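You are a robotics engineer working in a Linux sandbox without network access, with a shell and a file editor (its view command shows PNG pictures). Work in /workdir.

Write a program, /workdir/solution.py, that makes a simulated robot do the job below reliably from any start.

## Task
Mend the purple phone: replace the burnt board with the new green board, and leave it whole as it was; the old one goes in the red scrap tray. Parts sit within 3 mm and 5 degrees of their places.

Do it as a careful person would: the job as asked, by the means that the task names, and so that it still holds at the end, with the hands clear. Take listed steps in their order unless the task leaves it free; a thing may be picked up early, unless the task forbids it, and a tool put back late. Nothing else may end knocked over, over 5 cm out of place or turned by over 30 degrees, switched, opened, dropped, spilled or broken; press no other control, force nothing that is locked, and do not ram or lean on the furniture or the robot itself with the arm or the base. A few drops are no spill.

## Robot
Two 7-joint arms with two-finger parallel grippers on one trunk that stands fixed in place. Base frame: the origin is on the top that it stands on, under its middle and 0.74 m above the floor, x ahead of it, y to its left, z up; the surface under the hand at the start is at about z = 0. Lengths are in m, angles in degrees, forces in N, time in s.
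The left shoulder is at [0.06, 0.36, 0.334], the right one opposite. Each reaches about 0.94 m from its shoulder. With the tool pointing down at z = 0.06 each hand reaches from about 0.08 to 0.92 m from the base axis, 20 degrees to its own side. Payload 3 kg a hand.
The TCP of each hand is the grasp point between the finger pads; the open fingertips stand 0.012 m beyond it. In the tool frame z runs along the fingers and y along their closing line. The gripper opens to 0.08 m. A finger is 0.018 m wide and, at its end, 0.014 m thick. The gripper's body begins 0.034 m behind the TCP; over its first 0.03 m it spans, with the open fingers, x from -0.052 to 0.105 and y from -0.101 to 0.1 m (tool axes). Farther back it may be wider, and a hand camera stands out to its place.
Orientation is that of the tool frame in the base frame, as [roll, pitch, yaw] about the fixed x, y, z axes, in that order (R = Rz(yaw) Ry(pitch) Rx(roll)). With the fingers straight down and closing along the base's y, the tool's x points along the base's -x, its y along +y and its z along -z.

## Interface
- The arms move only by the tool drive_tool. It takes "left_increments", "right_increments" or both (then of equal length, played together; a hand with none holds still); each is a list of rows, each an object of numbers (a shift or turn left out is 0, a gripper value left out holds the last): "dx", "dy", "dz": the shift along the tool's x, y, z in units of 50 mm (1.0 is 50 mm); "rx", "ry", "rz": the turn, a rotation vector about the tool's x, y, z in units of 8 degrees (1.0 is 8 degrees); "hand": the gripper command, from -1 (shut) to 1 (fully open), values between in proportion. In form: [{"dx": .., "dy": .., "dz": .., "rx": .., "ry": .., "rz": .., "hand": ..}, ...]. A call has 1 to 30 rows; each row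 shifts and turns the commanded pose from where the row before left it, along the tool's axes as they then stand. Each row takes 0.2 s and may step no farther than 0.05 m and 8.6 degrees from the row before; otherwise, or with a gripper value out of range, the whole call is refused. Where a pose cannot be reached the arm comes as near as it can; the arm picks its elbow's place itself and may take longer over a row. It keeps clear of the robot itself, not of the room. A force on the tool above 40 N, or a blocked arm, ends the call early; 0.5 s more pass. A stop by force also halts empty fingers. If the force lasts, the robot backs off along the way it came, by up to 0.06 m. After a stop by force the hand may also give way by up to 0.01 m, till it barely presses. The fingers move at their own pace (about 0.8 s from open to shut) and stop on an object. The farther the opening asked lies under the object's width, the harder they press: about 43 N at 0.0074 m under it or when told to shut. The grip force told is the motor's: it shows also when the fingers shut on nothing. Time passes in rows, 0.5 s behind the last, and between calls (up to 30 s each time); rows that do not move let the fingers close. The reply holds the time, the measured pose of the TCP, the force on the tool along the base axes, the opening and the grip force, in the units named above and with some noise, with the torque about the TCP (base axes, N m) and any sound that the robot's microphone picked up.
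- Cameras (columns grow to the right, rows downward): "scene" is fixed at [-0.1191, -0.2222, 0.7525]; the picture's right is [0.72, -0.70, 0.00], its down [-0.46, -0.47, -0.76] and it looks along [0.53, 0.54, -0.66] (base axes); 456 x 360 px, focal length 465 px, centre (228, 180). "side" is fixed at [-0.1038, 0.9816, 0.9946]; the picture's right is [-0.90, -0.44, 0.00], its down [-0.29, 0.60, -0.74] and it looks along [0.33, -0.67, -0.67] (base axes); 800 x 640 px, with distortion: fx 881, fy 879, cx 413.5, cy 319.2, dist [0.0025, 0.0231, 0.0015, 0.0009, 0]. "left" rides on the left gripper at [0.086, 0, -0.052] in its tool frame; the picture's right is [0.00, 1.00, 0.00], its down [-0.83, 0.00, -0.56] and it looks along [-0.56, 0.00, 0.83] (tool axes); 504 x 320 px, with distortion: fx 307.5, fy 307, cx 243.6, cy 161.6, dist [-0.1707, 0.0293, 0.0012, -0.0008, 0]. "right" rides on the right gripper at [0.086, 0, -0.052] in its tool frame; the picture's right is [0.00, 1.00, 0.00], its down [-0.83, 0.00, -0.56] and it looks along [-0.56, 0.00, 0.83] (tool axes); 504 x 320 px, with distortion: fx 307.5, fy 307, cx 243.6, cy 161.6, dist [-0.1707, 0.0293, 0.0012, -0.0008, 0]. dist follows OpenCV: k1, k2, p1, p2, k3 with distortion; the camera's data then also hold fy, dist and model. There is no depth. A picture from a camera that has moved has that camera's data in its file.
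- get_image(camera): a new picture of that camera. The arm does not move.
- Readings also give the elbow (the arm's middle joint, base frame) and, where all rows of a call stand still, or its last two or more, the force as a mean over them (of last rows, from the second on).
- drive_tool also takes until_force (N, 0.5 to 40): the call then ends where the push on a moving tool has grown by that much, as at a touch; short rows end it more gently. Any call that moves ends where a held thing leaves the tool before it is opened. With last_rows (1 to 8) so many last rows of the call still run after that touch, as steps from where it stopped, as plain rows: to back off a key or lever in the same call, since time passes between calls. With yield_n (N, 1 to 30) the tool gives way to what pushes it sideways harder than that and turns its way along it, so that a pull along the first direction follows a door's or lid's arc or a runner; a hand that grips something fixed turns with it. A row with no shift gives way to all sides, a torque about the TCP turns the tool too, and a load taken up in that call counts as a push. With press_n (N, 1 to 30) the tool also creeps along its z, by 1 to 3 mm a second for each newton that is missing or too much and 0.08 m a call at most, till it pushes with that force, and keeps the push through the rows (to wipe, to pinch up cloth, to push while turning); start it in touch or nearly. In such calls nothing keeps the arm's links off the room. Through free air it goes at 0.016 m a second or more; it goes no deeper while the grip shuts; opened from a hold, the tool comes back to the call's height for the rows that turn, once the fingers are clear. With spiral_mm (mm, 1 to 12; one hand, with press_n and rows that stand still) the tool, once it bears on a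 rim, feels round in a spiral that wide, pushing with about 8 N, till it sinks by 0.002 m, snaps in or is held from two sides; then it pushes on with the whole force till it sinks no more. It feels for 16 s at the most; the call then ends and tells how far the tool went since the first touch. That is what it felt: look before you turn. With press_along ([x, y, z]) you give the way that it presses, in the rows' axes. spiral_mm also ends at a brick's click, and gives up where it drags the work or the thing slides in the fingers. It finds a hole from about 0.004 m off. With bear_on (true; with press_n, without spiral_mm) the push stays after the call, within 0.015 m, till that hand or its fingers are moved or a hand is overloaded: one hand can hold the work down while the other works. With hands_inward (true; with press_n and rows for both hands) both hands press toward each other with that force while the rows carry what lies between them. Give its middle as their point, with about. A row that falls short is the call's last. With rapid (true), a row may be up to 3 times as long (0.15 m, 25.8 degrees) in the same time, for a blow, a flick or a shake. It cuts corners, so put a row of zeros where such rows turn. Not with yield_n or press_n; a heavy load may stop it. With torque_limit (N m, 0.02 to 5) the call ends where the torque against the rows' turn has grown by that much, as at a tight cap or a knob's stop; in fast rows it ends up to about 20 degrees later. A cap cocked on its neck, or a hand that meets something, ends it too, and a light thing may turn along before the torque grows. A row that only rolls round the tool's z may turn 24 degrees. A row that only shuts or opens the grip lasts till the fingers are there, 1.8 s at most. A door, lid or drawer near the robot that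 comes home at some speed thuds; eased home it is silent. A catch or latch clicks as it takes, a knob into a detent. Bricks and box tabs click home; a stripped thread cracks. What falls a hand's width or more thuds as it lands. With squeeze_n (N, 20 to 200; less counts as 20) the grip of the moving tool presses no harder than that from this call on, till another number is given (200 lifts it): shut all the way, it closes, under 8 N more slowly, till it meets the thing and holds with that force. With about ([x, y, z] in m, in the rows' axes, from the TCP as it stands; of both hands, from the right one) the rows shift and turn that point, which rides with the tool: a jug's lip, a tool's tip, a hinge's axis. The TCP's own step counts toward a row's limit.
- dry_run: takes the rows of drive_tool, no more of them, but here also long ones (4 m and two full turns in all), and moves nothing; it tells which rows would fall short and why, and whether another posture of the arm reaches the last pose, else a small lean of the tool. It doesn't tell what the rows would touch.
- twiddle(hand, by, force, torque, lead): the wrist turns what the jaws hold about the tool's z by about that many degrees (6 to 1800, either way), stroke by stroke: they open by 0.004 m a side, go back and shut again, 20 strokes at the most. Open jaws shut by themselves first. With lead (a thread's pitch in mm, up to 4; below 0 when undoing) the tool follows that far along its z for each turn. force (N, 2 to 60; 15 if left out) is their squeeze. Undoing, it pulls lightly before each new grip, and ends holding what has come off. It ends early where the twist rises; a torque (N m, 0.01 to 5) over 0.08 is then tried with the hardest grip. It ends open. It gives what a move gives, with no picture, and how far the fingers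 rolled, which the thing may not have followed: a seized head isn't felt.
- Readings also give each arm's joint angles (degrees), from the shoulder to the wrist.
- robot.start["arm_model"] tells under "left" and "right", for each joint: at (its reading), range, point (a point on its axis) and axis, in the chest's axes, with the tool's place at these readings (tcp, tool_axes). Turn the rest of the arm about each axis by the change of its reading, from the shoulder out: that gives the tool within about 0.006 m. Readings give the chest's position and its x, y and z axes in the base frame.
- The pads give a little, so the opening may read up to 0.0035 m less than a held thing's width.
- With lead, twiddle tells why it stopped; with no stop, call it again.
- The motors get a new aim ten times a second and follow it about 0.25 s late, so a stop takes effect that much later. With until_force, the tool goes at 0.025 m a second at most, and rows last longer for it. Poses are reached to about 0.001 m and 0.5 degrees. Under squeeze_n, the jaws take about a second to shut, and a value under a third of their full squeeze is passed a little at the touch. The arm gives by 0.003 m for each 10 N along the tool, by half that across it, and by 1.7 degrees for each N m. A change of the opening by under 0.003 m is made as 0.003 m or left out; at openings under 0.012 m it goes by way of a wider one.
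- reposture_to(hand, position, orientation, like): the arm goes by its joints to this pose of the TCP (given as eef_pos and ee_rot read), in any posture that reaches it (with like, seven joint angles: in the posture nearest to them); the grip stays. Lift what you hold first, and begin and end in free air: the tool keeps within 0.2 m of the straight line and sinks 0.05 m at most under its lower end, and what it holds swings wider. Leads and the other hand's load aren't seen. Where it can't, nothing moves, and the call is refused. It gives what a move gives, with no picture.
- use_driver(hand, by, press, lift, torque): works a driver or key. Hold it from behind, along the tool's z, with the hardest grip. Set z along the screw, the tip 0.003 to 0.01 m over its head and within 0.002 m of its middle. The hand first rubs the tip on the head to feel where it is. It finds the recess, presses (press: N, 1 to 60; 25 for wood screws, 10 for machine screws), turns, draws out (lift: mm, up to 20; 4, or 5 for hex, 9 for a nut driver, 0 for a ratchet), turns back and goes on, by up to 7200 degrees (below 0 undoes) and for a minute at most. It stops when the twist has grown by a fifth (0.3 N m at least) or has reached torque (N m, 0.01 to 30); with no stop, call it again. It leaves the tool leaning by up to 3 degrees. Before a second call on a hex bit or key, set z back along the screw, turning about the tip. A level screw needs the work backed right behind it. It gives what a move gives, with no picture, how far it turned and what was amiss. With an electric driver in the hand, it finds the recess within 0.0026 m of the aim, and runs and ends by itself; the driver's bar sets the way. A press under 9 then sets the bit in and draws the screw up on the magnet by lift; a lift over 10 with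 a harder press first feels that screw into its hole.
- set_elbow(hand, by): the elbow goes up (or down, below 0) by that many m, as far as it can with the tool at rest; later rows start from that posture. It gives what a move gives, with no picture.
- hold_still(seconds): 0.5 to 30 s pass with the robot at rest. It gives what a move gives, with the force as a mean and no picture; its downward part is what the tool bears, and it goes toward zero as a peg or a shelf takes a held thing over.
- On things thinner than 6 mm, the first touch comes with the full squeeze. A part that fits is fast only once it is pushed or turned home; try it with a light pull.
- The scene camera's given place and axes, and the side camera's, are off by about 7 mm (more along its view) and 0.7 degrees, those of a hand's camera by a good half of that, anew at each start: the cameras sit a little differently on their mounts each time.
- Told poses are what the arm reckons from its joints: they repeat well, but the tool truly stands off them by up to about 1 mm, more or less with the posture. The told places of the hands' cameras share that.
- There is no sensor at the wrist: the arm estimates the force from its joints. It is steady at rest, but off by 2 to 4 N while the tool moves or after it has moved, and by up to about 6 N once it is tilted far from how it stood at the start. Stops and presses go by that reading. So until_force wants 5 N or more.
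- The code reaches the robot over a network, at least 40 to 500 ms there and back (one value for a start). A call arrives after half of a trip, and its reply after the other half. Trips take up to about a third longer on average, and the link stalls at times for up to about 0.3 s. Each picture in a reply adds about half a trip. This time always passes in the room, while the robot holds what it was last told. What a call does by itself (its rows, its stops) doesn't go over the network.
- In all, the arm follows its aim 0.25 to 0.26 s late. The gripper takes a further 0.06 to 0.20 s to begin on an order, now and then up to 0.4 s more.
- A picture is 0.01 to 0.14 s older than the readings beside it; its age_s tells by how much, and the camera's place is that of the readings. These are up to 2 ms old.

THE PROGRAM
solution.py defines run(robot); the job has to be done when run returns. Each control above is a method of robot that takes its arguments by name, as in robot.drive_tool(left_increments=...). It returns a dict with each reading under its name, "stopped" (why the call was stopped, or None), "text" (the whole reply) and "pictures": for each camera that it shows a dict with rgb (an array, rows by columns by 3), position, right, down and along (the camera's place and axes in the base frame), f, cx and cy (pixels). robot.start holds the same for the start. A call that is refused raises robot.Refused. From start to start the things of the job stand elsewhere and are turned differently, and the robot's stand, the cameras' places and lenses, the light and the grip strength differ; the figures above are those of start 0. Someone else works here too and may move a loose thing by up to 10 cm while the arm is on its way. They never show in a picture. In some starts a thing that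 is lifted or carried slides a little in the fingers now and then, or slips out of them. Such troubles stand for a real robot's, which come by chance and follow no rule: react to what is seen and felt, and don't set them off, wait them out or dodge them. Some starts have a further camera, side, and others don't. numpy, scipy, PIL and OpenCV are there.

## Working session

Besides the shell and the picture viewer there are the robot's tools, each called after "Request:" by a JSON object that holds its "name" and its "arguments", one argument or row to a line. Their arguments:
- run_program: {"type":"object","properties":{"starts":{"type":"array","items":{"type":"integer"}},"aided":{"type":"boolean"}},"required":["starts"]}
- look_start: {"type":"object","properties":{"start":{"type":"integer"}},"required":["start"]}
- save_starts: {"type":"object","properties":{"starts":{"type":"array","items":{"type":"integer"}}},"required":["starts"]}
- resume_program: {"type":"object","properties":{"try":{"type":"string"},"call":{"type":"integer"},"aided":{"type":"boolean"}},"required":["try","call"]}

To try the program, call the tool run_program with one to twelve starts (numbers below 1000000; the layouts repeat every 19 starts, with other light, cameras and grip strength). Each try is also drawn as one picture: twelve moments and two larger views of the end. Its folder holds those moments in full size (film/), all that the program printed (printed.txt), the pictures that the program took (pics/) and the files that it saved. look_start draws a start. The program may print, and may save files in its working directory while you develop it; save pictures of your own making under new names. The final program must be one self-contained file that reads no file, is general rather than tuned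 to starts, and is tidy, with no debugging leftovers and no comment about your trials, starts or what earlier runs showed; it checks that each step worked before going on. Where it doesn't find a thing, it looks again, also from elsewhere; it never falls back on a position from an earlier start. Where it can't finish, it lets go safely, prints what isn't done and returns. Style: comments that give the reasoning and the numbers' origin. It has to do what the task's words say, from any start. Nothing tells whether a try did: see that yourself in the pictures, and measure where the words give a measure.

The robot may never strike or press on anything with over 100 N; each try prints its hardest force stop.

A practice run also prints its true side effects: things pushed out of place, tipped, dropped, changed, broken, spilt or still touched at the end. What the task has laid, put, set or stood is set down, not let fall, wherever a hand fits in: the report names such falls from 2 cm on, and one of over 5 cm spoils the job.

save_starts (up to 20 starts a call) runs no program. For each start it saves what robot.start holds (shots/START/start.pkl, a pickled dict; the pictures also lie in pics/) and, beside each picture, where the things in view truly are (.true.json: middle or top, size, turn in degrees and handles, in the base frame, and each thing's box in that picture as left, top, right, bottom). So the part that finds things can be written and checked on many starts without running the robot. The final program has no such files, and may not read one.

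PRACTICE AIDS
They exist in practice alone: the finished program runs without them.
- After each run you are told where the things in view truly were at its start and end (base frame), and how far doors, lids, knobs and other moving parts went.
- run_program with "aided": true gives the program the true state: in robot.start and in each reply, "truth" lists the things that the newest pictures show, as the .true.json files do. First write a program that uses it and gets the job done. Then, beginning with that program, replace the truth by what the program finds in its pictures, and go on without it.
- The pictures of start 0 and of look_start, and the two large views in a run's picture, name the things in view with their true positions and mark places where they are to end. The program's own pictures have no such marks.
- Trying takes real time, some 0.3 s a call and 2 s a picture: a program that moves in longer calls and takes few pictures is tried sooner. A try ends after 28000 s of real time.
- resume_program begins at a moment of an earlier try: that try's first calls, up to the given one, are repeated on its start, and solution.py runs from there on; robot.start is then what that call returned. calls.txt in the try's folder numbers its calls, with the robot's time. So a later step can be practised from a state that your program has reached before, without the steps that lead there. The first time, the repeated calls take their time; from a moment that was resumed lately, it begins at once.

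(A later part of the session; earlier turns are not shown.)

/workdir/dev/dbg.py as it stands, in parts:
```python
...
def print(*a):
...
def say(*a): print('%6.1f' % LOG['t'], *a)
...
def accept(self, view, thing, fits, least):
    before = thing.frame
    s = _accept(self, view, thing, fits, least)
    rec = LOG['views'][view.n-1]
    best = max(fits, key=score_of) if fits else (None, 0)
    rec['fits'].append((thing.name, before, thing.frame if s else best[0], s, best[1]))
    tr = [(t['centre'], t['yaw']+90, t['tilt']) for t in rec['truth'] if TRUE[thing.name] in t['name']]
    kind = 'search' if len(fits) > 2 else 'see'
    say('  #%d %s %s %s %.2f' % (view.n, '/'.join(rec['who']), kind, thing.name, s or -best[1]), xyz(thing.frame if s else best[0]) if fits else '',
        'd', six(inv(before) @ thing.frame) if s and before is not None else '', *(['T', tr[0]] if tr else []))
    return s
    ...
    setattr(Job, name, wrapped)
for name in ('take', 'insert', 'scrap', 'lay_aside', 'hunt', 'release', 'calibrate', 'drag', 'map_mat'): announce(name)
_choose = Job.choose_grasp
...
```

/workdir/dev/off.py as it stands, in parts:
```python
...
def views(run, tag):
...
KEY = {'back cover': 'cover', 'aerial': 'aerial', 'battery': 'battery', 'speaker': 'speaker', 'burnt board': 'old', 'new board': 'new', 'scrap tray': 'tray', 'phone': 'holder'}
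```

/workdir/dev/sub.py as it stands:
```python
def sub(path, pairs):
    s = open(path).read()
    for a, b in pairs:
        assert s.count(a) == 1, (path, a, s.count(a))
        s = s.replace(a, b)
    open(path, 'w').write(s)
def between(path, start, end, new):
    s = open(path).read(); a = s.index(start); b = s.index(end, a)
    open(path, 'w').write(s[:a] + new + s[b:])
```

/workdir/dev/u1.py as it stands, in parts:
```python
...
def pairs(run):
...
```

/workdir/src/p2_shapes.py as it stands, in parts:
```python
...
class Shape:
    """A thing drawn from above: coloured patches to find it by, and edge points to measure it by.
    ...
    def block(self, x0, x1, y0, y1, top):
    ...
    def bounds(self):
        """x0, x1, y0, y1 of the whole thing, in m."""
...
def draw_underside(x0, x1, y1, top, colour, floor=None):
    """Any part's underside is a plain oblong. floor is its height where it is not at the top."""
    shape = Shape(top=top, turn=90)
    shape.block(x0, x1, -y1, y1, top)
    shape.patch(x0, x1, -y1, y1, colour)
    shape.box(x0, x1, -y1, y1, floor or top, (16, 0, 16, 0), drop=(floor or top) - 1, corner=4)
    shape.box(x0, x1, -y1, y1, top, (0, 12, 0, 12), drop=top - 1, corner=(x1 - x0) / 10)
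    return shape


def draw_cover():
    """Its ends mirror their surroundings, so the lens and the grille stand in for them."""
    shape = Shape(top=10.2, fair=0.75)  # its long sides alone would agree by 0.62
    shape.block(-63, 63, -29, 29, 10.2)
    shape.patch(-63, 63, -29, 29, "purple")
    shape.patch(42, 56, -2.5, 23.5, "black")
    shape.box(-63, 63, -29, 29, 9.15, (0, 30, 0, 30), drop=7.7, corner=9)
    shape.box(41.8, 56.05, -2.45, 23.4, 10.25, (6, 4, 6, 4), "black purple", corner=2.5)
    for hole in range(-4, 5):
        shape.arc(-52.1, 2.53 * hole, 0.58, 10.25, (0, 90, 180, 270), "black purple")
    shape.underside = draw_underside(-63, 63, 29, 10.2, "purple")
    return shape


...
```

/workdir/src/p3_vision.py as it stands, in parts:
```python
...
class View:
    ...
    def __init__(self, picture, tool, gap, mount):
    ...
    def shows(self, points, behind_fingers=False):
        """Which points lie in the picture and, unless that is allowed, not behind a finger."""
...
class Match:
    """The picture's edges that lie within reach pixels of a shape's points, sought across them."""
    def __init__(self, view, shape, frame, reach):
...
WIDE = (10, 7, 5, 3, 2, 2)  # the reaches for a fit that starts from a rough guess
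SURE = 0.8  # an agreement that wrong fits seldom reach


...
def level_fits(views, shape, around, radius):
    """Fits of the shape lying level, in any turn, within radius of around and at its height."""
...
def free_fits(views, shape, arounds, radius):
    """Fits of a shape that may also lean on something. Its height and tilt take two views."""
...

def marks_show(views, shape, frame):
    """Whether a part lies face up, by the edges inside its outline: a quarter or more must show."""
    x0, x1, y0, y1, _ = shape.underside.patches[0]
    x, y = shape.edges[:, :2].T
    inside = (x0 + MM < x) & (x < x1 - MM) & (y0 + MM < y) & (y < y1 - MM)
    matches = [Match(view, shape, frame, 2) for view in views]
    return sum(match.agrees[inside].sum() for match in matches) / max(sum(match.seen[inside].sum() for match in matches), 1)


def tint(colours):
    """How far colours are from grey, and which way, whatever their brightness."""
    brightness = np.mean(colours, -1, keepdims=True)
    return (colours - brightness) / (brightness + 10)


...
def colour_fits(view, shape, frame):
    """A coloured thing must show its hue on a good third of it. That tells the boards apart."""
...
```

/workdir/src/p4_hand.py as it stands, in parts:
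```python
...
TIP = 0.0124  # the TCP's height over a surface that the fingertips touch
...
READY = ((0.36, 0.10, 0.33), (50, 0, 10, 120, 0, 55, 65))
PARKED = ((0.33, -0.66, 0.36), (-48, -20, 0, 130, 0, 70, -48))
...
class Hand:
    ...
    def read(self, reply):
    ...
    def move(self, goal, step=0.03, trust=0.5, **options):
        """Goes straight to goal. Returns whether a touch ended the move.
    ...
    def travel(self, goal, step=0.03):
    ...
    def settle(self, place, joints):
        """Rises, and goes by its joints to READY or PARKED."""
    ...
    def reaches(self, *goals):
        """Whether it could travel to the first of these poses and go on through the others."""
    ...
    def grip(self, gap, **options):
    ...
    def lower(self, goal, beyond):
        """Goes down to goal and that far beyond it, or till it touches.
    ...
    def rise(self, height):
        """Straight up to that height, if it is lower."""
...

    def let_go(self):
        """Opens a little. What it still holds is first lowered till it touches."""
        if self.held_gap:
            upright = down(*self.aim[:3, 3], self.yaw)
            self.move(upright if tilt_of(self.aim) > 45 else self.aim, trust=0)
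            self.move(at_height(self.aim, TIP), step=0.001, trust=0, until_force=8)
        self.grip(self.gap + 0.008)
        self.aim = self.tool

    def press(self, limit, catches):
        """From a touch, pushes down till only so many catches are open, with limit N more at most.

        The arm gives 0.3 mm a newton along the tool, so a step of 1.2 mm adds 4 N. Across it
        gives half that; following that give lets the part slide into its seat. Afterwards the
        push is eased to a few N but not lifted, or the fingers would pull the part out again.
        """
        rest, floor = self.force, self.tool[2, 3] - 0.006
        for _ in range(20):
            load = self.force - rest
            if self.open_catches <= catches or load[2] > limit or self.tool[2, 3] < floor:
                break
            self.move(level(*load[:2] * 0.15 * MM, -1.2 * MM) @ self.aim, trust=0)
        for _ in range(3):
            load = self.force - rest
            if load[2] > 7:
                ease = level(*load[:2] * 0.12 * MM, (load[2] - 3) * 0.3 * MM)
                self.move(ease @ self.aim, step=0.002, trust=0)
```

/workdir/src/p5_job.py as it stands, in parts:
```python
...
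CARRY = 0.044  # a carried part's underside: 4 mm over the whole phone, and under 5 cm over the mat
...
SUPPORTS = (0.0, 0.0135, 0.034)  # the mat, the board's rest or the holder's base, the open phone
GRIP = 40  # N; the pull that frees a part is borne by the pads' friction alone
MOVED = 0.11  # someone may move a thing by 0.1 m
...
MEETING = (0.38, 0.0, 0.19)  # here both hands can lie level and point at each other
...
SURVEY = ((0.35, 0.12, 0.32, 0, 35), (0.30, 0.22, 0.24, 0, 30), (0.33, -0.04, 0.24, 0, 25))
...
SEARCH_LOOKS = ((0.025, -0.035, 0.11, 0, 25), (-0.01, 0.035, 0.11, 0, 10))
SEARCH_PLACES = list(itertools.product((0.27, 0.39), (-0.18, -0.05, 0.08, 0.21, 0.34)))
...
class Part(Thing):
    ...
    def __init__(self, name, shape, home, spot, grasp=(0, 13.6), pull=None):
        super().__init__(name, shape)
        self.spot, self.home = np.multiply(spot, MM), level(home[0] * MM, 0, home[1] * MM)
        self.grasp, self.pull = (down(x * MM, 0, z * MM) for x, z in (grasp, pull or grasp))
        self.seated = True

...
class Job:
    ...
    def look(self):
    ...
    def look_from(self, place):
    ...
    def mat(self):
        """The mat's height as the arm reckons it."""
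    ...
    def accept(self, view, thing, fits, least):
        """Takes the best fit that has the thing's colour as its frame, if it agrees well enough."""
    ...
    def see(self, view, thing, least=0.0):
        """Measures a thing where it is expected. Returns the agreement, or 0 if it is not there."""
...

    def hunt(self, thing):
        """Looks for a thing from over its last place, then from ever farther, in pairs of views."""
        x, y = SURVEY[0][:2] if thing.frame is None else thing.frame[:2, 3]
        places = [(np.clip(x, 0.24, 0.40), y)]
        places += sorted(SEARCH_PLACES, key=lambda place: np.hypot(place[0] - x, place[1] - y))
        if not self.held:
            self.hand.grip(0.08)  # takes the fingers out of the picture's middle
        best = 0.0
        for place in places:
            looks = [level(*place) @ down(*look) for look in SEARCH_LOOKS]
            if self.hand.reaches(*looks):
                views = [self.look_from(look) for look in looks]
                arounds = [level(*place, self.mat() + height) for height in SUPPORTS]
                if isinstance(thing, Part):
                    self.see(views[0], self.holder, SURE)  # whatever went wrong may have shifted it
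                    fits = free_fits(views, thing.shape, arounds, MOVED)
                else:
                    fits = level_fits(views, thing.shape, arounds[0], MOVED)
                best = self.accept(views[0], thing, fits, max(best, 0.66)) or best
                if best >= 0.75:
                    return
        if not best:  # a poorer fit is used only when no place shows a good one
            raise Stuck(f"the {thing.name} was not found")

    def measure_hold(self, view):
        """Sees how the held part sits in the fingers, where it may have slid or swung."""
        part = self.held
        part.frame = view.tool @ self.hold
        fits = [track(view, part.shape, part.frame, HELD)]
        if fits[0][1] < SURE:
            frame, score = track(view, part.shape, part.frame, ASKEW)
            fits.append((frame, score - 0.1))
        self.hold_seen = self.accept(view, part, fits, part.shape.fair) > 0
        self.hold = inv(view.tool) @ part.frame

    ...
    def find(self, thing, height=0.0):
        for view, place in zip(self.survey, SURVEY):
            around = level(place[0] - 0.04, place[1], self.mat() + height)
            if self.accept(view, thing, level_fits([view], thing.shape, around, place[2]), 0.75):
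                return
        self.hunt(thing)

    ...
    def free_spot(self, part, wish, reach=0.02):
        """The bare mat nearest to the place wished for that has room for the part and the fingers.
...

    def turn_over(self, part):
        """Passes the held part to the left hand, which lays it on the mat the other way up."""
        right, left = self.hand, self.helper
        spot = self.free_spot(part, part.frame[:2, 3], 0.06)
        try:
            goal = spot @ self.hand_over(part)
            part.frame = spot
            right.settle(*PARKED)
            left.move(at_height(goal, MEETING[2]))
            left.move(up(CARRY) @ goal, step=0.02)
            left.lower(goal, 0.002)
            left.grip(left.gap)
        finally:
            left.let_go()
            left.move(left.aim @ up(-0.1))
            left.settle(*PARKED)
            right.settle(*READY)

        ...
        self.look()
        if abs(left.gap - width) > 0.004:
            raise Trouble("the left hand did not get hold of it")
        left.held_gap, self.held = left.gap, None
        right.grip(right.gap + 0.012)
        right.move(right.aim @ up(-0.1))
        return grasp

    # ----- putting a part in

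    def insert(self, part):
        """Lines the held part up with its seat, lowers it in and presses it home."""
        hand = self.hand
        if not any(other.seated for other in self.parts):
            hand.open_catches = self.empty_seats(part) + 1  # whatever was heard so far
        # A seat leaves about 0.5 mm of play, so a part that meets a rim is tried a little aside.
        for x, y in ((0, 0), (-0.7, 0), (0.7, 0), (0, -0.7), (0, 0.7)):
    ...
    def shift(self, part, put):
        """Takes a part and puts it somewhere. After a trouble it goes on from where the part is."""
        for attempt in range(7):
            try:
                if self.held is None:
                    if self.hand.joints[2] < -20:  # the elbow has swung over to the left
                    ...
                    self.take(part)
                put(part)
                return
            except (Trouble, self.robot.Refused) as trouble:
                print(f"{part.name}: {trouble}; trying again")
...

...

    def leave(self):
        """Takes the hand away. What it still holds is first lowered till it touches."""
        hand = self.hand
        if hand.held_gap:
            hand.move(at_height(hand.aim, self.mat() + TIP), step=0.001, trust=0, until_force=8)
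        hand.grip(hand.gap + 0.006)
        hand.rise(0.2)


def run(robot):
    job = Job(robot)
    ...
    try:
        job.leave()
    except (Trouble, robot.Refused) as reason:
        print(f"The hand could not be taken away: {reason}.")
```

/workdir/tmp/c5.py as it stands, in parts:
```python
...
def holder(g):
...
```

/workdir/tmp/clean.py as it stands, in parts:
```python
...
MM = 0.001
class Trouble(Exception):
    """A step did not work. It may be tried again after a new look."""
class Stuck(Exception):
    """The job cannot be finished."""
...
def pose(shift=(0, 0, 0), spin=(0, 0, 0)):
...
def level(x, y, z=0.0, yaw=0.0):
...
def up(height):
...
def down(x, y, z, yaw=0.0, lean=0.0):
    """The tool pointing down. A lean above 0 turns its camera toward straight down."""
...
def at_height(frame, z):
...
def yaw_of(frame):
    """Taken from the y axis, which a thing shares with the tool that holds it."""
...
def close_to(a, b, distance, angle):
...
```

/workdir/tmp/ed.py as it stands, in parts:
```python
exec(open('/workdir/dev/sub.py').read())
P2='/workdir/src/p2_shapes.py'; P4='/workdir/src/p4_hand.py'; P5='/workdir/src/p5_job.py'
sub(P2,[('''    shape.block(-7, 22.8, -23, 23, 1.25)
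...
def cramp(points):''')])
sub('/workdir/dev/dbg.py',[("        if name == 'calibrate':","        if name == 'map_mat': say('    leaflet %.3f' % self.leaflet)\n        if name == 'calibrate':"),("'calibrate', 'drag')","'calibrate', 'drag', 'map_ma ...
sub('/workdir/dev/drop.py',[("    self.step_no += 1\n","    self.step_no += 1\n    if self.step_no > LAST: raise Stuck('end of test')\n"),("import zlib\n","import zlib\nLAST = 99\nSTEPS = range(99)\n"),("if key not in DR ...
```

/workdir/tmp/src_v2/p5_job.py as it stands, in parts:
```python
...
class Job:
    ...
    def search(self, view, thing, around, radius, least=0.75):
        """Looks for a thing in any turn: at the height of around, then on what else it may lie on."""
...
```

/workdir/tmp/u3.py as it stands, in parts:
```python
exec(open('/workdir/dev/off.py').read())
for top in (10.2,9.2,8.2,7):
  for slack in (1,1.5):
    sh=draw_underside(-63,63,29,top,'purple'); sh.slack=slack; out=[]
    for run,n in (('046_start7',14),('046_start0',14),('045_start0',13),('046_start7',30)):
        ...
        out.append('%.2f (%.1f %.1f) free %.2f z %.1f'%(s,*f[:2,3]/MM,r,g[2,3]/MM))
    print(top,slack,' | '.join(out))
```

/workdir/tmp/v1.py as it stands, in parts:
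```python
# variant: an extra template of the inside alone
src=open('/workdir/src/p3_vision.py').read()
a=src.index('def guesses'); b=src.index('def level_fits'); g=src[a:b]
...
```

```bash
cd /workdir; sed -i 's/for top in (10.2,9.2,8.2,7):/for top,w in ((9.2,0.5),(9.2,0.8),(9.2,1.1),(8.5,0.6)):/; s/for slack in (1,1.5)/for slack in (1.5,)/; s/draw_underside(-63,63,29,top/draw_underside(-63+w,63-w,29-w,top/; s/print(top,slack/print(top,w/' tmp/u3.py; python tmp/u3.py
```

```text
9.2 0.5 0.64 (386.4 -164.7) free 0.93 z -1.2 | 0.91 (383.7 -114.7) free 0.94 z -3.2 | 0.96 (384.5 -115.0) free 0.98 z -2.3 | 0.89 (385.5 -164.8) free 0.96 z -4.6
9.2 0.8 0.88 (386.0 -165.0) free 0.95 z -0.8 | 0.90 (383.8 -114.9) free 0.93 z -2.6 | 0.96 (384.3 -115.1) free 0.96 z -0.8 | 0.92 (385.2 -165.0) free 0.96 z -4.1
9.2 1.1 0.94 (385.6 -165.3) free 0.92 z -0.4 | 0.94 (383.7 -115.4) free 0.96 z -2.1 | 0.95 (384.1 -114.9) free 0.96 z -0.5 | 0.86 (385.0 -165.2) free 0.85 z -0.8
8.5 0.6 0.91 (386.1 -164.9) free 0.95 z -0.5 | 0.90 (384.0 -114.8) free 0.94 z -2.4 | 0.95 (384.5 -115.1) free 0.95 z -0.6 | 0.92 (385.3 -165.2) free 0.94 z -3.9
```

```bash
cd /workdir; cat > tmp/edit.py <<'E'
exec(open('/workdir/dev/sub.py').read())
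sub('/workdir/src/p2_shapes.py', [
('shape = Shape(top=top, turn=90)\n    shape.block(x0, x1, -y1, y1, top)','shape = Shape(top=top, slack=1.5, turn=90)  # its edges are rounded\n    shape.block(x0, x1, -y1, y1, top)'),
('draw_underside(-63, 63, 29, 10.2, "purple")','draw_underside(-62.2, 62.2, 28.2, 9.2, "purple")  # its rim')])
E
python tmp/edit.py; python - <<'E'
import glob,os,sys
sys.argv=['x']
exec(open('/workdir/dev/u1.py').read().split("if __name__")[0])
import collections
runs=[]; C=collections.Counter()
for f in sorted(glob.glob('/workdir/runs/0*/views.pkl')):
    run=f.split('/')[-2]
    if not 25<=int(run[:3])<=41: continue
    try: p=pairs(run)
    except Exception as e: continue
    if p: runs.append(run)
    for x in p: C[x[2]]+=1
print(C); open('/workdir/tmp/huntruns.txt','w').write(' '.join(runs)); print(runs)
E
```

```text
Counter({'speaker': 137, 'old': 68, 'battery': 54, 'aerial': 40, 'new': 39, 'cover': 34})
['025_start130', '025_start132', '025_start133', '026_start130', '026_start131', '026_start132', '026_start134', '028_start135', '029_start131', '029_start137', '029_start138', '029_start139', '029_start140', '029_start141', '030_start131', '030_start134', '030_start138', '030_start140', '031_start153', '031_start154', '031_start155', '032_start162', '032_start163', '032_start168', '034_start171', '034_start173', '034_start175', '034_start182', '034_start187', '035_start163', '036_start190', '036_start192', '036_start193', '036_start195', '036_start198', '036_start206', '041_start301', '041_start317', '041_start359']
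```

```bash
cd /workdir; mkdir -p tmp/u1src; export OMP_NUM_THREADS=1 OPENBLAS_NUM_THREADS=1; nohup python dev/u1.py $(cat tmp/huntruns.txt) > tmp/u1.txt 2>&1 &
sleep 5; cat > tmp/edit.py <<'E'
exec(open('/workdir/dev/sub.py').read())
between('/workdir/src/p5_job.py', '    def hunt(self, thing):', '    def measure_hold(', '''    def search(self, thing):
        """Yields places, each with two views: the thing's last place, then ever farther ones."""
        x, y = SURVEY[0][:2] if thing.frame is None else thing.frame[:2, 3]
        places = [(np.clip(x, 0.24, 0.40), y)]  # nearer or farther, the arm can't look from above
        places += sorted(SEARCH_PLACES, key=lambda place: np.hypot(place[0] - x, place[1] - y))
        if not self.held:
            self.hand.grip(0.08)  # takes the fingers out of the picture's middle
        for place in places:
            looks = [level(*place) @ down(*look) for look in SEARCH_LOOKS]
            if self.hand.reaches(*looks):
                yield level(*place, self.mat()), [self.look_from(look) for look in looks]

    def hunt(self, thing):
        """Finds a thing that is not where it was. A fair fit is used only if no good one shows."""
        best = 0.0
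        for place, views in self.search(thing):
            if isinstance(thing, Part):
                self.see(views[0], self.holder, SURE)  # whatever went wrong may have shifted it
                thing.shape = thing.face
                fits = [(frame, score) for frame, score in self.fallen_fits(views, thing, place)
                        if score >= FAIR and marks_show(views, thing.face, frame)]
            else:
                fits = level_fits(views, thing.shape, place, MOVED)
            best = self.accept(views[0], thing, fits, max(best, FAIR)) or best
            if best >= GOOD:
                return
            if isinstance(thing, Part) and not best:
                thing.shape = thing.face.underside
                if self.accept(views[0], thing, self.fallen_fits(views, thing, place), 0.85):
                    return
        if not best:
            raise Stuck(f"the {thing.name} was not found")

    def fallen_fits(self, views, part, place):
        return free_fits(views, part.shape, [up(height) @ place for height in SUPPORTS], MOVED)

''')
sub('/workdir/src/p5_job.py', [
('''        super().__init__(name, shape)
''','''        super().__init__(name, shape)
        self.face = shape  # shape is its underside while it lies upside down
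'''),
('level_fits([view], thing.shape, around, place[2]), 0.75)','level_fits([view], thing.shape, around, place[2]), GOOD)'),
])
sub('/workdir/src/p3_vision.py', [
('''SURE = 0.8  # an agreement that wrong fits seldom reach
''','''SURE, GOOD, FAIR = 0.8, 0.75, 0.66  # agreements that wrong fits hardly ever, seldom, at times reach
''')])
E
python tmp/edit.py; sleep 420; cat tmp/u1.txt | cut -c1-120
```

```text
025_start130  #13  cover    face 0.66 marks 0.47 d   1 | under 0.89 d   2 z 13.8 tilt 16 | true tilt 19
025_start130  #62  speaker  face 0.54 marks 0.60 d  -1 | under 0.85 d  -1 z 13.6 tilt  0 | true tilt -
025_start130  #64  speaker  face 0.47 marks 0.38 d  -1 | under 0.84 d  -1 z -5.7 tilt 70 | true tilt -
025_start130  #66  speaker  face 0.51 marks 0.58 d  -1 | under 0.90 d  -1 z 26.4 tilt 12 | true tilt -
025_start130  #68  speaker  face 0.48 marks 0.46 d  -1 | under 0.95 d  -1 z 21.6 tilt 16 | true tilt -
025_start130  #70  speaker  face 0.59 marks 0.69 d  -1 | under 0.76 d  -1 z 23.8 tilt 80 | true tilt -
025_start130  #72  speaker  face 0.71 marks 0.71 d  -1 | under 0.95 d  -1 z 24.7 tilt  6 | true tilt -
025_start132  #23  aerial   face 0.92 marks 1.00 d   2 | under 0.71 d   2 z  0.8 tilt 21 | true tilt 17
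025_start133  #13  cover    face 0.84 marks 0.97 d   2 | under 0.95 d   2 z 13.8 tilt 25 | true tilt 25
025_start133  #54  speaker  face 0.48 marks 0.43 d  67 | under 1.00 d   1 z 33.9 tilt  0 | true tilt 170
025_start133  #56  speaker  face 0.46 marks 0.36 d  68 | under 0.74 d  43 z 25.7 tilt 73 | true tilt 170
025_start133  #84  speaker  face 0.83 marks 0.81 d 191 | under 0.74 d 202 z -1.6 tilt 32 | true tilt 170
026_start130  #18  cover    face 0.85 marks 1.00 d   1 | under 0.84 d   1 z 11.1 tilt 14 | true tilt 15
026_start130  #22  cover    face 0.85 marks 1.00 d   2 | under 0.82 d   1 z 11.2 tilt 16 | true tilt 15
026_start130  #34  aerial   face 0.89 marks 1.00 d   1 | under 0.81 d  91 z 33.0 tilt 19 | true tilt 17
026_start130  #45  battery  face 0.95 marks 1.00 d   2 | under 0.95 d   2 z 10.0 tilt 27 | true tilt 26
026_start130  #58  speaker  face 0.90 marks 1.00 d   1 | under 0.93 d   3 z  2.0 tilt 33 | true tilt 0
026_start130  #69  old      face 0.92 marks 0.91 d   1 | under 0.80 d   1 z 12.8 tilt  7 | true tilt 0
026_start130  #74  old      face 0.82 marks 0.84 d   1 | under 0.80 d   1 z 10.9 tilt  1 | true tilt 0
026_start130  #80  old      face 0.46 marks 0.55 d  17 | under 0.35 d 149 z -1.9 tilt 34 | true tilt 31
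026_start130  #82  old      face 0.62 marks 0.66 d 211 | under 0.47 d 156 z 43.5 tilt 21 | true tilt 31
026_start130  #84  old      face 0.47 marks 0.43 d   9 | under 0.57 d   9 z 34.9 tilt 31 | true tilt 31
026_start130  #86  old      face 0.75 marks 0.88 d   1 | under 0.73 d   2 z 24.7 tilt 29 | true tilt 31
026_start130  #91  old      face 0.82 marks 0.89 d   1 | under 0.69 d   2 z 26.1 tilt 30 | true tilt 31
026_start130  #102 new      face 0.49 marks 0.02 d   1 | under 1.00 d   1 z -0.1 tilt  0 | true tilt 180
026_start130  #104 new      face 0.48 marks 0.00 d   2 | under 0.98 d   1 z  0.1 tilt  0 | true tilt 180
026_start130  #106 new      face 0.49 marks 0.00 d   1 | under 0.99 d   1 z -0.1 tilt  0 | true tilt 180
026_start130  #108 new      face 0.67 marks 0.07 d   1 | under 0.95 d   1 z  0.9 tilt  3 | true tilt 180
026_start130  #110 new      face 0.54 marks 0.00 d   5 | under 0.87 d   0 z -0.1 tilt  0 | true tilt 180
026_start130  #112 new      face 0.49 marks 0.59 d 242 | under 0.56 d 301 z 44.1 tilt 34 | true tilt 180
026_start130  #114 new      face 0.52 marks 0.32 d 259 | under 0.67 d 265 z  6.3 tilt 43 | true tilt 180
```

```bash
cd /workdir; pkill -f dev/u1.py; python - <<'E'
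exec(open('/workdir/dev/sub.py').read())
between('/workdir/dev/u1.py','    for sh in (face,face.underside):','    tr=[','''    f=[f for f in views[0].rec['fits'] if KEY[f[0]]==k][-1]
    res.append((f[2],f[3]))
    sh=face.underside
    fits=[f for a in ar for f in level_fits(views,sh,a,0.11) if colour_fits(views[0],sh,f[0])]
    res.append(max(fits,key=score_of) if fits else (np.eye(4),0))
''')
E
export OMP_NUM_THREADS=1 OPENBLAS_NUM_THREADS=1; nohup python dev/u1.py $(cat tmp/huntruns.txt) > tmp/u1.txt 2>&1 &
sleep 570; wc -l /workdir/tmp/u1.txt
```

```text
278 /workdir/tmp/u1.txt
```

```bash
cd /workdir; sleep 200; wc -l tmp/u1.txt; echo "--- underside >= 0.8 where face not accepted:"; awk '$5<0.66 && $12>=0.8' tmp/u1.txt | cut -c1-110 | sed 's/  */ /g' | awk '{k=$1$3; if (c[k]++<3) print}'; echo "--- face accepted, low marks:"; awk '$5>=0.66 && $7<0.55' tmp/u1.txt | cut -c1-110| sed 's/  */ /g'
```

```text
372 tmp/u1.txt
--- underside >= 0.8 where face not accepted:
025_start130 #62 speaker face 0.00 marks 0.20 d -1 | under 0.85 d -1 z 13.6 tilt 0 | true tilt -
025_start130 #68 speaker face 0.00 marks 1.00 d -1 | under 0.82 d -1 z 34.0 tilt 0 | true tilt -
025_start130 #72 speaker face 0.00 marks 0.60 d -1 | under 0.90 d -1 z 33.9 tilt 0 | true tilt -
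025_start133 #54 speaker face 0.00 marks 0.45 d 166 | under 1.00 d 1 z 33.9 tilt 0 | true tilt 170
026_start130 #102 new face 0.00 marks 0.27 d 135 | under 1.00 d 1 z -0.1 tilt 0 | true tilt 180
026_start130 #104 new face 0.00 marks 0.00 d 1 | under 0.98 d 1 z 0.1 tilt 0 | true tilt 180
026_start130 #106 new face 0.00 marks 0.00 d 1 | under 0.99 d 1 z -0.1 tilt 0 | true tilt 180
029_start137 #54 old face 0.00 marks 0.00 d 0 | under 0.98 d 0 z -0.0 tilt 0 | true tilt 180
029_start137 #56 old face 0.00 marks 0.43 d 155 | under 0.93 d 0 z 0.0 tilt 0 | true tilt 180
029_start138 #86 speaker face 0.00 marks 0.31 d 45 | under 1.00 d 0 z 13.7 tilt 0 | true tilt 180
029_start138 #88 speaker face 0.00 marks 0.40 d 46 | under 1.00 d 0 z 13.7 tilt 0 | true tilt 180
029_start138 #90 speaker face 0.00 marks 0.81 d 132 | under 0.94 d 1 z 13.8 tilt 0 | true tilt 180
029_start140 #44 speaker face 0.00 marks 0.40 d 75 | under 0.83 d 95 z 0.1 tilt 0 | true tilt 97
029_start140 #46 speaker face 0.00 marks 0.59 d 92 | under 0.95 d 95 z 0.1 tilt 0 | true tilt 97
029_start140 #48 speaker face 0.00 marks 0.39 d 229 | under 0.81 d 220 z 0.1 tilt 0 | true tilt 97
034_start171 #101 speaker face 0.00 marks 0.62 d -1 | under 0.96 d -1 z 0.1 tilt 0 | true tilt -
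034_start171 #103 speaker face 0.00 marks 0.46 d -1 | under 1.00 d -1 z -0.1 tilt 0 | true tilt -
034_start171 #107 speaker face 0.00 marks 0.38 d -1 | under 0.93 d -1 z 33.9 tilt 0 | true tilt -
034_start173 #92 speaker face 0.00 marks 0.56 d 187 | under 0.82 d 108 z 34.2 tilt 0 | true tilt 161
034_start173 #145 speaker face 0.00 marks 0.58 d 187 | under 0.83 d 108 z 34.2 tilt 0 | true tilt 162
034_start173 #166 speaker face 0.00 marks 0.56 d 187 | under 0.81 d 108 z 34.3 tilt 0 | true tilt 162
034_start175 #54 old face 0.00 marks 0.11 d 143 | under 0.94 d 1 z -0.0 tilt 0 | true tilt 180
034_start175 #56 old face 0.00 marks 0.00 d 135 | under 0.97 d 1 z 0.4 tilt 0 | true tilt 180
034_start175 #58 old face 0.00 marks 0.00 d 2 | under 0.97 d 2 z 0.0 tilt 0 | true tilt 180
034_start187 #57 speaker face 0.00 marks 0.53 d 183 | under 0.93 d 161 z 34.0 tilt 0 | true tilt 90
041_start301 #37 new face 0.00 marks 0.00 d 0 | under 1.00 d 0 z 0.1 tilt 0 | true tilt 180
041_start301 #39 new face 0.00 marks 0.02 d 0 | under 0.97 d 0 z 0.4 tilt 0 | true tilt 180
041_start301 #41 new face 0.00 marks 0.00 d 0 | under 0.96 d 0 z -0.1 tilt 0 | true tilt 180
--- face accepted, low marks:
029_start138 #36 battery face 0.85 marks 0.54 d 1 | under 0.91 d 1 z 33.4 tilt 0 | true tilt 1
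036_start195 #63 battery face 0.85 marks 0.50 d 1 | under 0.98 d 1 z -0.2 tilt 0 | true tilt 0
036_start195 #70 battery face 0.86 marks 0.50 d 1 | under 0.92 d 1 z -0.2 tilt 0 | true tilt 0
```

```bash
cd /workdir; cat > tmp/edit.py <<'E'
exec(open('/workdir/dev/sub.py').read())
between('/workdir/src/p5_job.py', '    def hunt(self, thing):', '    def measure_hold(', '''    def hunt(self, thing):
        """Finds a thing that is not where it was. A fair fit is used only if no good one shows."""
        best, side = 0.0, thing.shape
        for place, views in self.search(thing):
            if isinstance(thing, Part):
                self.see(views[0], self.holder, SURE)  # whatever went wrong may have shifted it
                sides = fallen_fits(views, thing.face, [up(z) @ place for z in SUPPORTS], MOVED)
            else:
                sides = [(side, level_fits(views, side, place, MOVED))]
            for shape, fits in sides:
                thing.shape = shape
                score = self.accept(views[0], thing, fits, max(best, FAIR))
                if score:
                    best, side = score, shape
            thing.shape = side
            if best >= GOOD:
                return
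        if not best:
            raise Stuck(f"the {thing.name} was not found")

''')
between('/workdir/src/p3_vision.py', 'def marks_show(', 'def tint(', '''def marks_show(views, face, frame):
    """Whether a quarter of the edges inside a part's outline agree; hardly any do if it is plain."""
    x0, x1, y0, y1, _ = face.underside.patches[0]
    x, y = face.edges[:, :2].T
    inside = (x0 + MM < x) & (x < x1 - MM) & (y0 + MM < y) & (y < y1 - MM)
    matches = [Match(view, face, frame, 2) for view in views]
    return sum(4 * m.agrees[inside].sum() - m.seen[inside].sum() for m in matches) > 0


def fallen_fits(views, face, arounds, radius):
    """A part's face and its underside, each with its fits.

    Much else has a plain outline, the part's own face too. So the underside has to lie level and
    where no face shows, and it counts as a good fit only if 0.97 of it agrees.
    """
    faces = [(frame, score) for frame, score in free_fits(views, face, arounds, radius)
             if score >= FAIR and marks_show(views, face, frame)]
    backs = [(frame, score - 0.97 + GOOD) for around in arounds
             for frame, score in level_fits(views, face.underside, around, radius)
             if not any(close_to(frame, other, 0.012, 181) for other, _ in faces)]
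    return (face, faces), (face.underside, backs)


''')
between('/workdir/src/p4_hand.py', '    def let_go(self):', '    def press(', '''    def let_go(self):
        """Opens a little. What it still holds is first lowered till it touches."""
        if self.held_gap:
            self.move(at_height(self.aim, TIP), step=0.001, trust=0, until_force=8)
        self.grip(self.gap + 0.008)
        self.aim = self.tool

''')
between('/workdir/src/p5_job.py', '    def turn_over(self, part):', '    # ----- putting a part in', '''    # ----- turning over a part that has fallen on its face

    def turn_over(self, part):
        """Passes the held part to the left hand, which lays it on the mat the other way up."""
        right, left = self.hand, self.helper
        spot = self.free_spot(part, part.frame[:2, 3], 0.06)
        try:
            goal = spot @ self.hand_over(part)
            part.shape, part.frame = part.face, spot
            right.settle(*PARKED)
            left.move(at_height(goal, MEETING[2]))
            left.move(up(CARRY) @ goal, step=0.02)
            left.lower(goal, 0.002)
            left.held_gap = 0.0
        finally:
            left.let_go()
            left.move(left.aim @ up(-0.1))
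            left.settle(*PARKED)
            right.settle(*READY)

    def hand_over(self, part):
        """Returns the left hand's grasp, in the frame that the part has once it lies face up.

        The hands point at each other. The left fingers close crosswise to the right ones or, on a
        part too long for that, beside them. They end 1 mm beyond it, to hold even a thin edge.
        """
        right, left = self.hand, self.helper
        x0, x1, y0, y1 = part.face.bounds()
        turn = 90 * round(yaw_of(inv(self.hold)) / 90)
        width = y1 - y0 if turn % 180 else x1 - x0
        grasp = down((x0 + x1) / 2, 0, TIP - MM, -turn - 90)
        if width > 0.07:
            width, grasp = y1 - y0, down(np.copysign(0.025, self.hold[0, 3]), 0, TIP - MM, -turn)
        left.settle(*PARKED)
        left.grip(width + 0.015)
        right.travel(down(*MEETING))
        right.move(pose(MEETING, (90, 0, 0)) @ level(0, 0, 0, -turn) @ inv(self.hold))
        self.measure_hold(self.look())
        goal = part.frame @ pose((0, 0, part.face.blocks[0][4]), (180, 0, 0)) @ grasp
        for place in (down(MEETING[0], 0.3, 0.34, -45), goal @ up(-0.1), goal @ up(-0.02)):
            left.move(place)
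        if not left.move(goal, step=0.003, until_force=8):
            left.grip(width - 0.02, squeeze_n=GRIP)
        if abs(left.gap - width) > 0.004:
            raise Trouble("the left hand did not get hold of it")
        left.held_gap, self.held = left.gap, None
        right.grip(right.gap + 0.012)
        right.move(right.aim @ up(-0.1))
        return grasp

''')
sub('/workdir/src/p5_job.py', [
('''                put(part)
                return
''','''                if part.shape is part.face or part is self.old:
                    put(part)
                    return
                self.turn_over(part)
'''),
('''    def leave(self):
        """Takes the hand away. What it still holds is first lowered till it touches."""
        hand = self.hand
        if hand.held_gap:
            hand.move(at_height(hand.aim, self.mat() + TIP), step=0.001, trust=0, until_force=8)
        hand.grip(hand.gap + 0.006)
        hand.rise(0.2)

''',''),
('''        job.leave()
''','''        job.hand.let_go()
        job.hand.rise(0.2)
''')])
sub('/workdir/dev/dbg.py', [("'drag', 'map_mat')","'drag', 'map_mat', 'turn_over')"),("kind, thing.name, s or","kind, thing.name + ('(U)' if thing.shape is not getattr(thing, 'face', thing.shape) else ''), s or")])
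E
python tmp/edit.py; cat > dev/flip.py <<'E'


# dev: lays parts aside upside down (by the hand-over, in reverse), and then reports a trouble
FLIP = dict(done=set())
_turn, _hand_over = Job.turn_over, Job.hand_over
def flipper(name):
    f = getattr(Job, name)
    def wrapped(self, part):
        if part.name in FLIP['done'] or (name == 'insert' and part is not self.new): return f(self, part)
        FLIP['done'].add(part.name); say('FLIP', part.name)
        global TIP
        rng = np.random.default_rng(int(self.survey[0].rgb.sum()) % 9973 + len(FLIP['done']))
        part.frame = level(*(part.spot + (0, self.holder.frame[1, 3])))
        spot = self.free_spot
        yaw = rng.uniform(-70, 70) if part is not self.cover else rng.uniform(-15, 15)
        self.free_spot = lambda *a: spot(*a) @ level(0, 0, 0, yaw)
        ho = self.hand_over
        def deep(p):
            global TIP
            keep = TIP; TIP -= 0.002 * (p.name == 'aerial')
            try: return ho(p)
            finally: TIP = keep
        self.hand_over = deep
        try: _turn(self, part)
        finally: del self.free_spot, self.hand_over
        raise Trouble('flipped, yaw %.0f' % yaw)
    setattr(Job, name, wrapped)
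for name in ('lay_aside', 'scrap', 'insert'): flipper(name)
E
dev/build.sh dev/flip.py
```

```text
1513 tmp/clean.py
```

Request:
{"name": "run_program", "arguments": {
  "starts": [7,10],
  "aided": true
}}

```text
start 7: the program ran to its end; ended at 2644 s after 1260 calls; force stops 0; side effects: none; picture: runs/048_start7/film.png
truly, at the start (base frame, m): new green board middle [0.231, 0.19, 0.016], turned -52.0 degrees; purple back cover middle [0.325, 0.05, 0.035], turned -90.0 degrees; scrap top [0.38, 0.205, 0.004], turned -90.0 degrees; leaflet middle [0.571, -0.005, 0.133], turned -84.0 degrees; red scrap tray middle [0.38, 0.205, 0.01], turned -90.0 degrees
truly, at the end (base frame, m): new green board middle [0.231, 0.19, 0.016], turned -52.0 degrees; white speaker bar middle [0.267, -0.07, 0.002], turned 160.0 degrees; silver battery pack middle [0.39, -0.07, 0.003], turned -90.0 degrees; black aerial cover middle [0.316, -0.07, 0.004], turned -90.0 degrees; purple back cover middle [0.385, -0.165, 0.005], turned -90.0 degrees; burnt board middle [0.281, 0.05, 0.034], turned -90.0 degrees; scrap top [0.38, 0.205, 0.004], turned -90.0 degrees; clamped phone middle [0.329, 0.05, 0.019], turned -90.0 degrees; leaflet middle [0.571, -0.005, 0.133], turned -84.0 degrees; red scrap tray middle [0.38, 0.205, 0.01], turned -90.0 degrees; port board rest middle [0.229, 0.188, 0.007], turned -52.0 degrees; green battery cell middle [0.362, -0.355, 0.013], turned -90.0 degrees; green battery cell middle [0.324, -0.355, 0.013], turned -90.0 degrees; white cell rest middle [0.305, -0.355, 0.003], turned -90.0 degrees; green battery cell middle [0.248, -0.355, 0.013], turned -90.0 degrees
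112 s: back cover: flipped, yaw 14
446 s: aerial: flipped, yaw -39
659 s: battery: flipped, yaw 20
944 s: speaker: flipped, yaw 70
1254 s: speaker: it does not stay where it was seen
1460 s: speaker: it does not stay where it was seen
1742 s: speaker: it does not stay where it was seen
2047 s: speaker: it does not stay where it was seen
2311 s: speaker: it does not stay where it was seen
2626 s: speaker: it does not stay where it was seen
2641 s: Stopped: the speaker could not be handled. Not done: take off the speaker; scrap the burnt

start 10: the program ran to its end; ended at 833 s after 364 calls; force stops 0; side effects: none; picture: runs/048_start10/film.png
truly, at the start (base frame, m): new green board middle [0.223, 0.186, 0.016], turned -122.0 degrees; purple back cover middle [0.325, 0.05, 0.035], turned -90.0 degrees; scrap top [0.38, 0.205, 0.004], turned -90.0 degrees; leaflet middle [0.578, -0.042, 0.133], turned -80.0 degrees; red scrap tray middle [0.38, 0.205, 0.01], turned -90.0 degrees; clamped phone middle [0.329, 0.05, 0.019], turned -90.0 degrees; green battery cell middle [0.362, -0.355, 0.013], turned -90.0 degrees; port board rest middle [0.221, 0.187, 0.007], turned -122.0 degrees; green battery cell middle [0.324, -0.355, 0.013], turned -90.0 degrees
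truly, at the end (base frame, m): new green board middle [0.223, 0.186, 0.016], turned -122.0 degrees; silver battery pack middle [0.319, 0.05, 0.035], turned -90.0 degrees; black aerial cover middle [0.276, 0.05, 0.035], turned -90.0 degrees; purple back cover middle [0.341, 0.121, 0.016], turned 90.0 degrees; burnt board middle [0.281, 0.05, 0.034], turned -90.0 degrees; scrap top [0.38, 0.205, 0.004], turned -90.0 degrees; clamped phone middle [0.329, 0.05, 0.019], turned -90.0 degrees; red scrap tray middle [0.38, 0.205, 0.01], turned -90.0 degrees; port board rest middle [0.221, 0.187, 0.007], turned -122.0 degrees; leaflet middle [0.578, -0.042, 0.133], turned -80.0 degrees
155 s: back cover: flipped, yaw -0
318 s: back cover: the fingers did not get round it
486 s: back cover: the fingers did not get round it
691 s: back cover: the left hand did not get hold of it
734 s: back cover: the left hand did not get hold of it
775 s: back cover: the left hand did not get hold of it
816 s: back cover: the left hand did not get hold of it
816 s: Stopped: the back cover could not be handled. Not done: take off the back cover; take off
```

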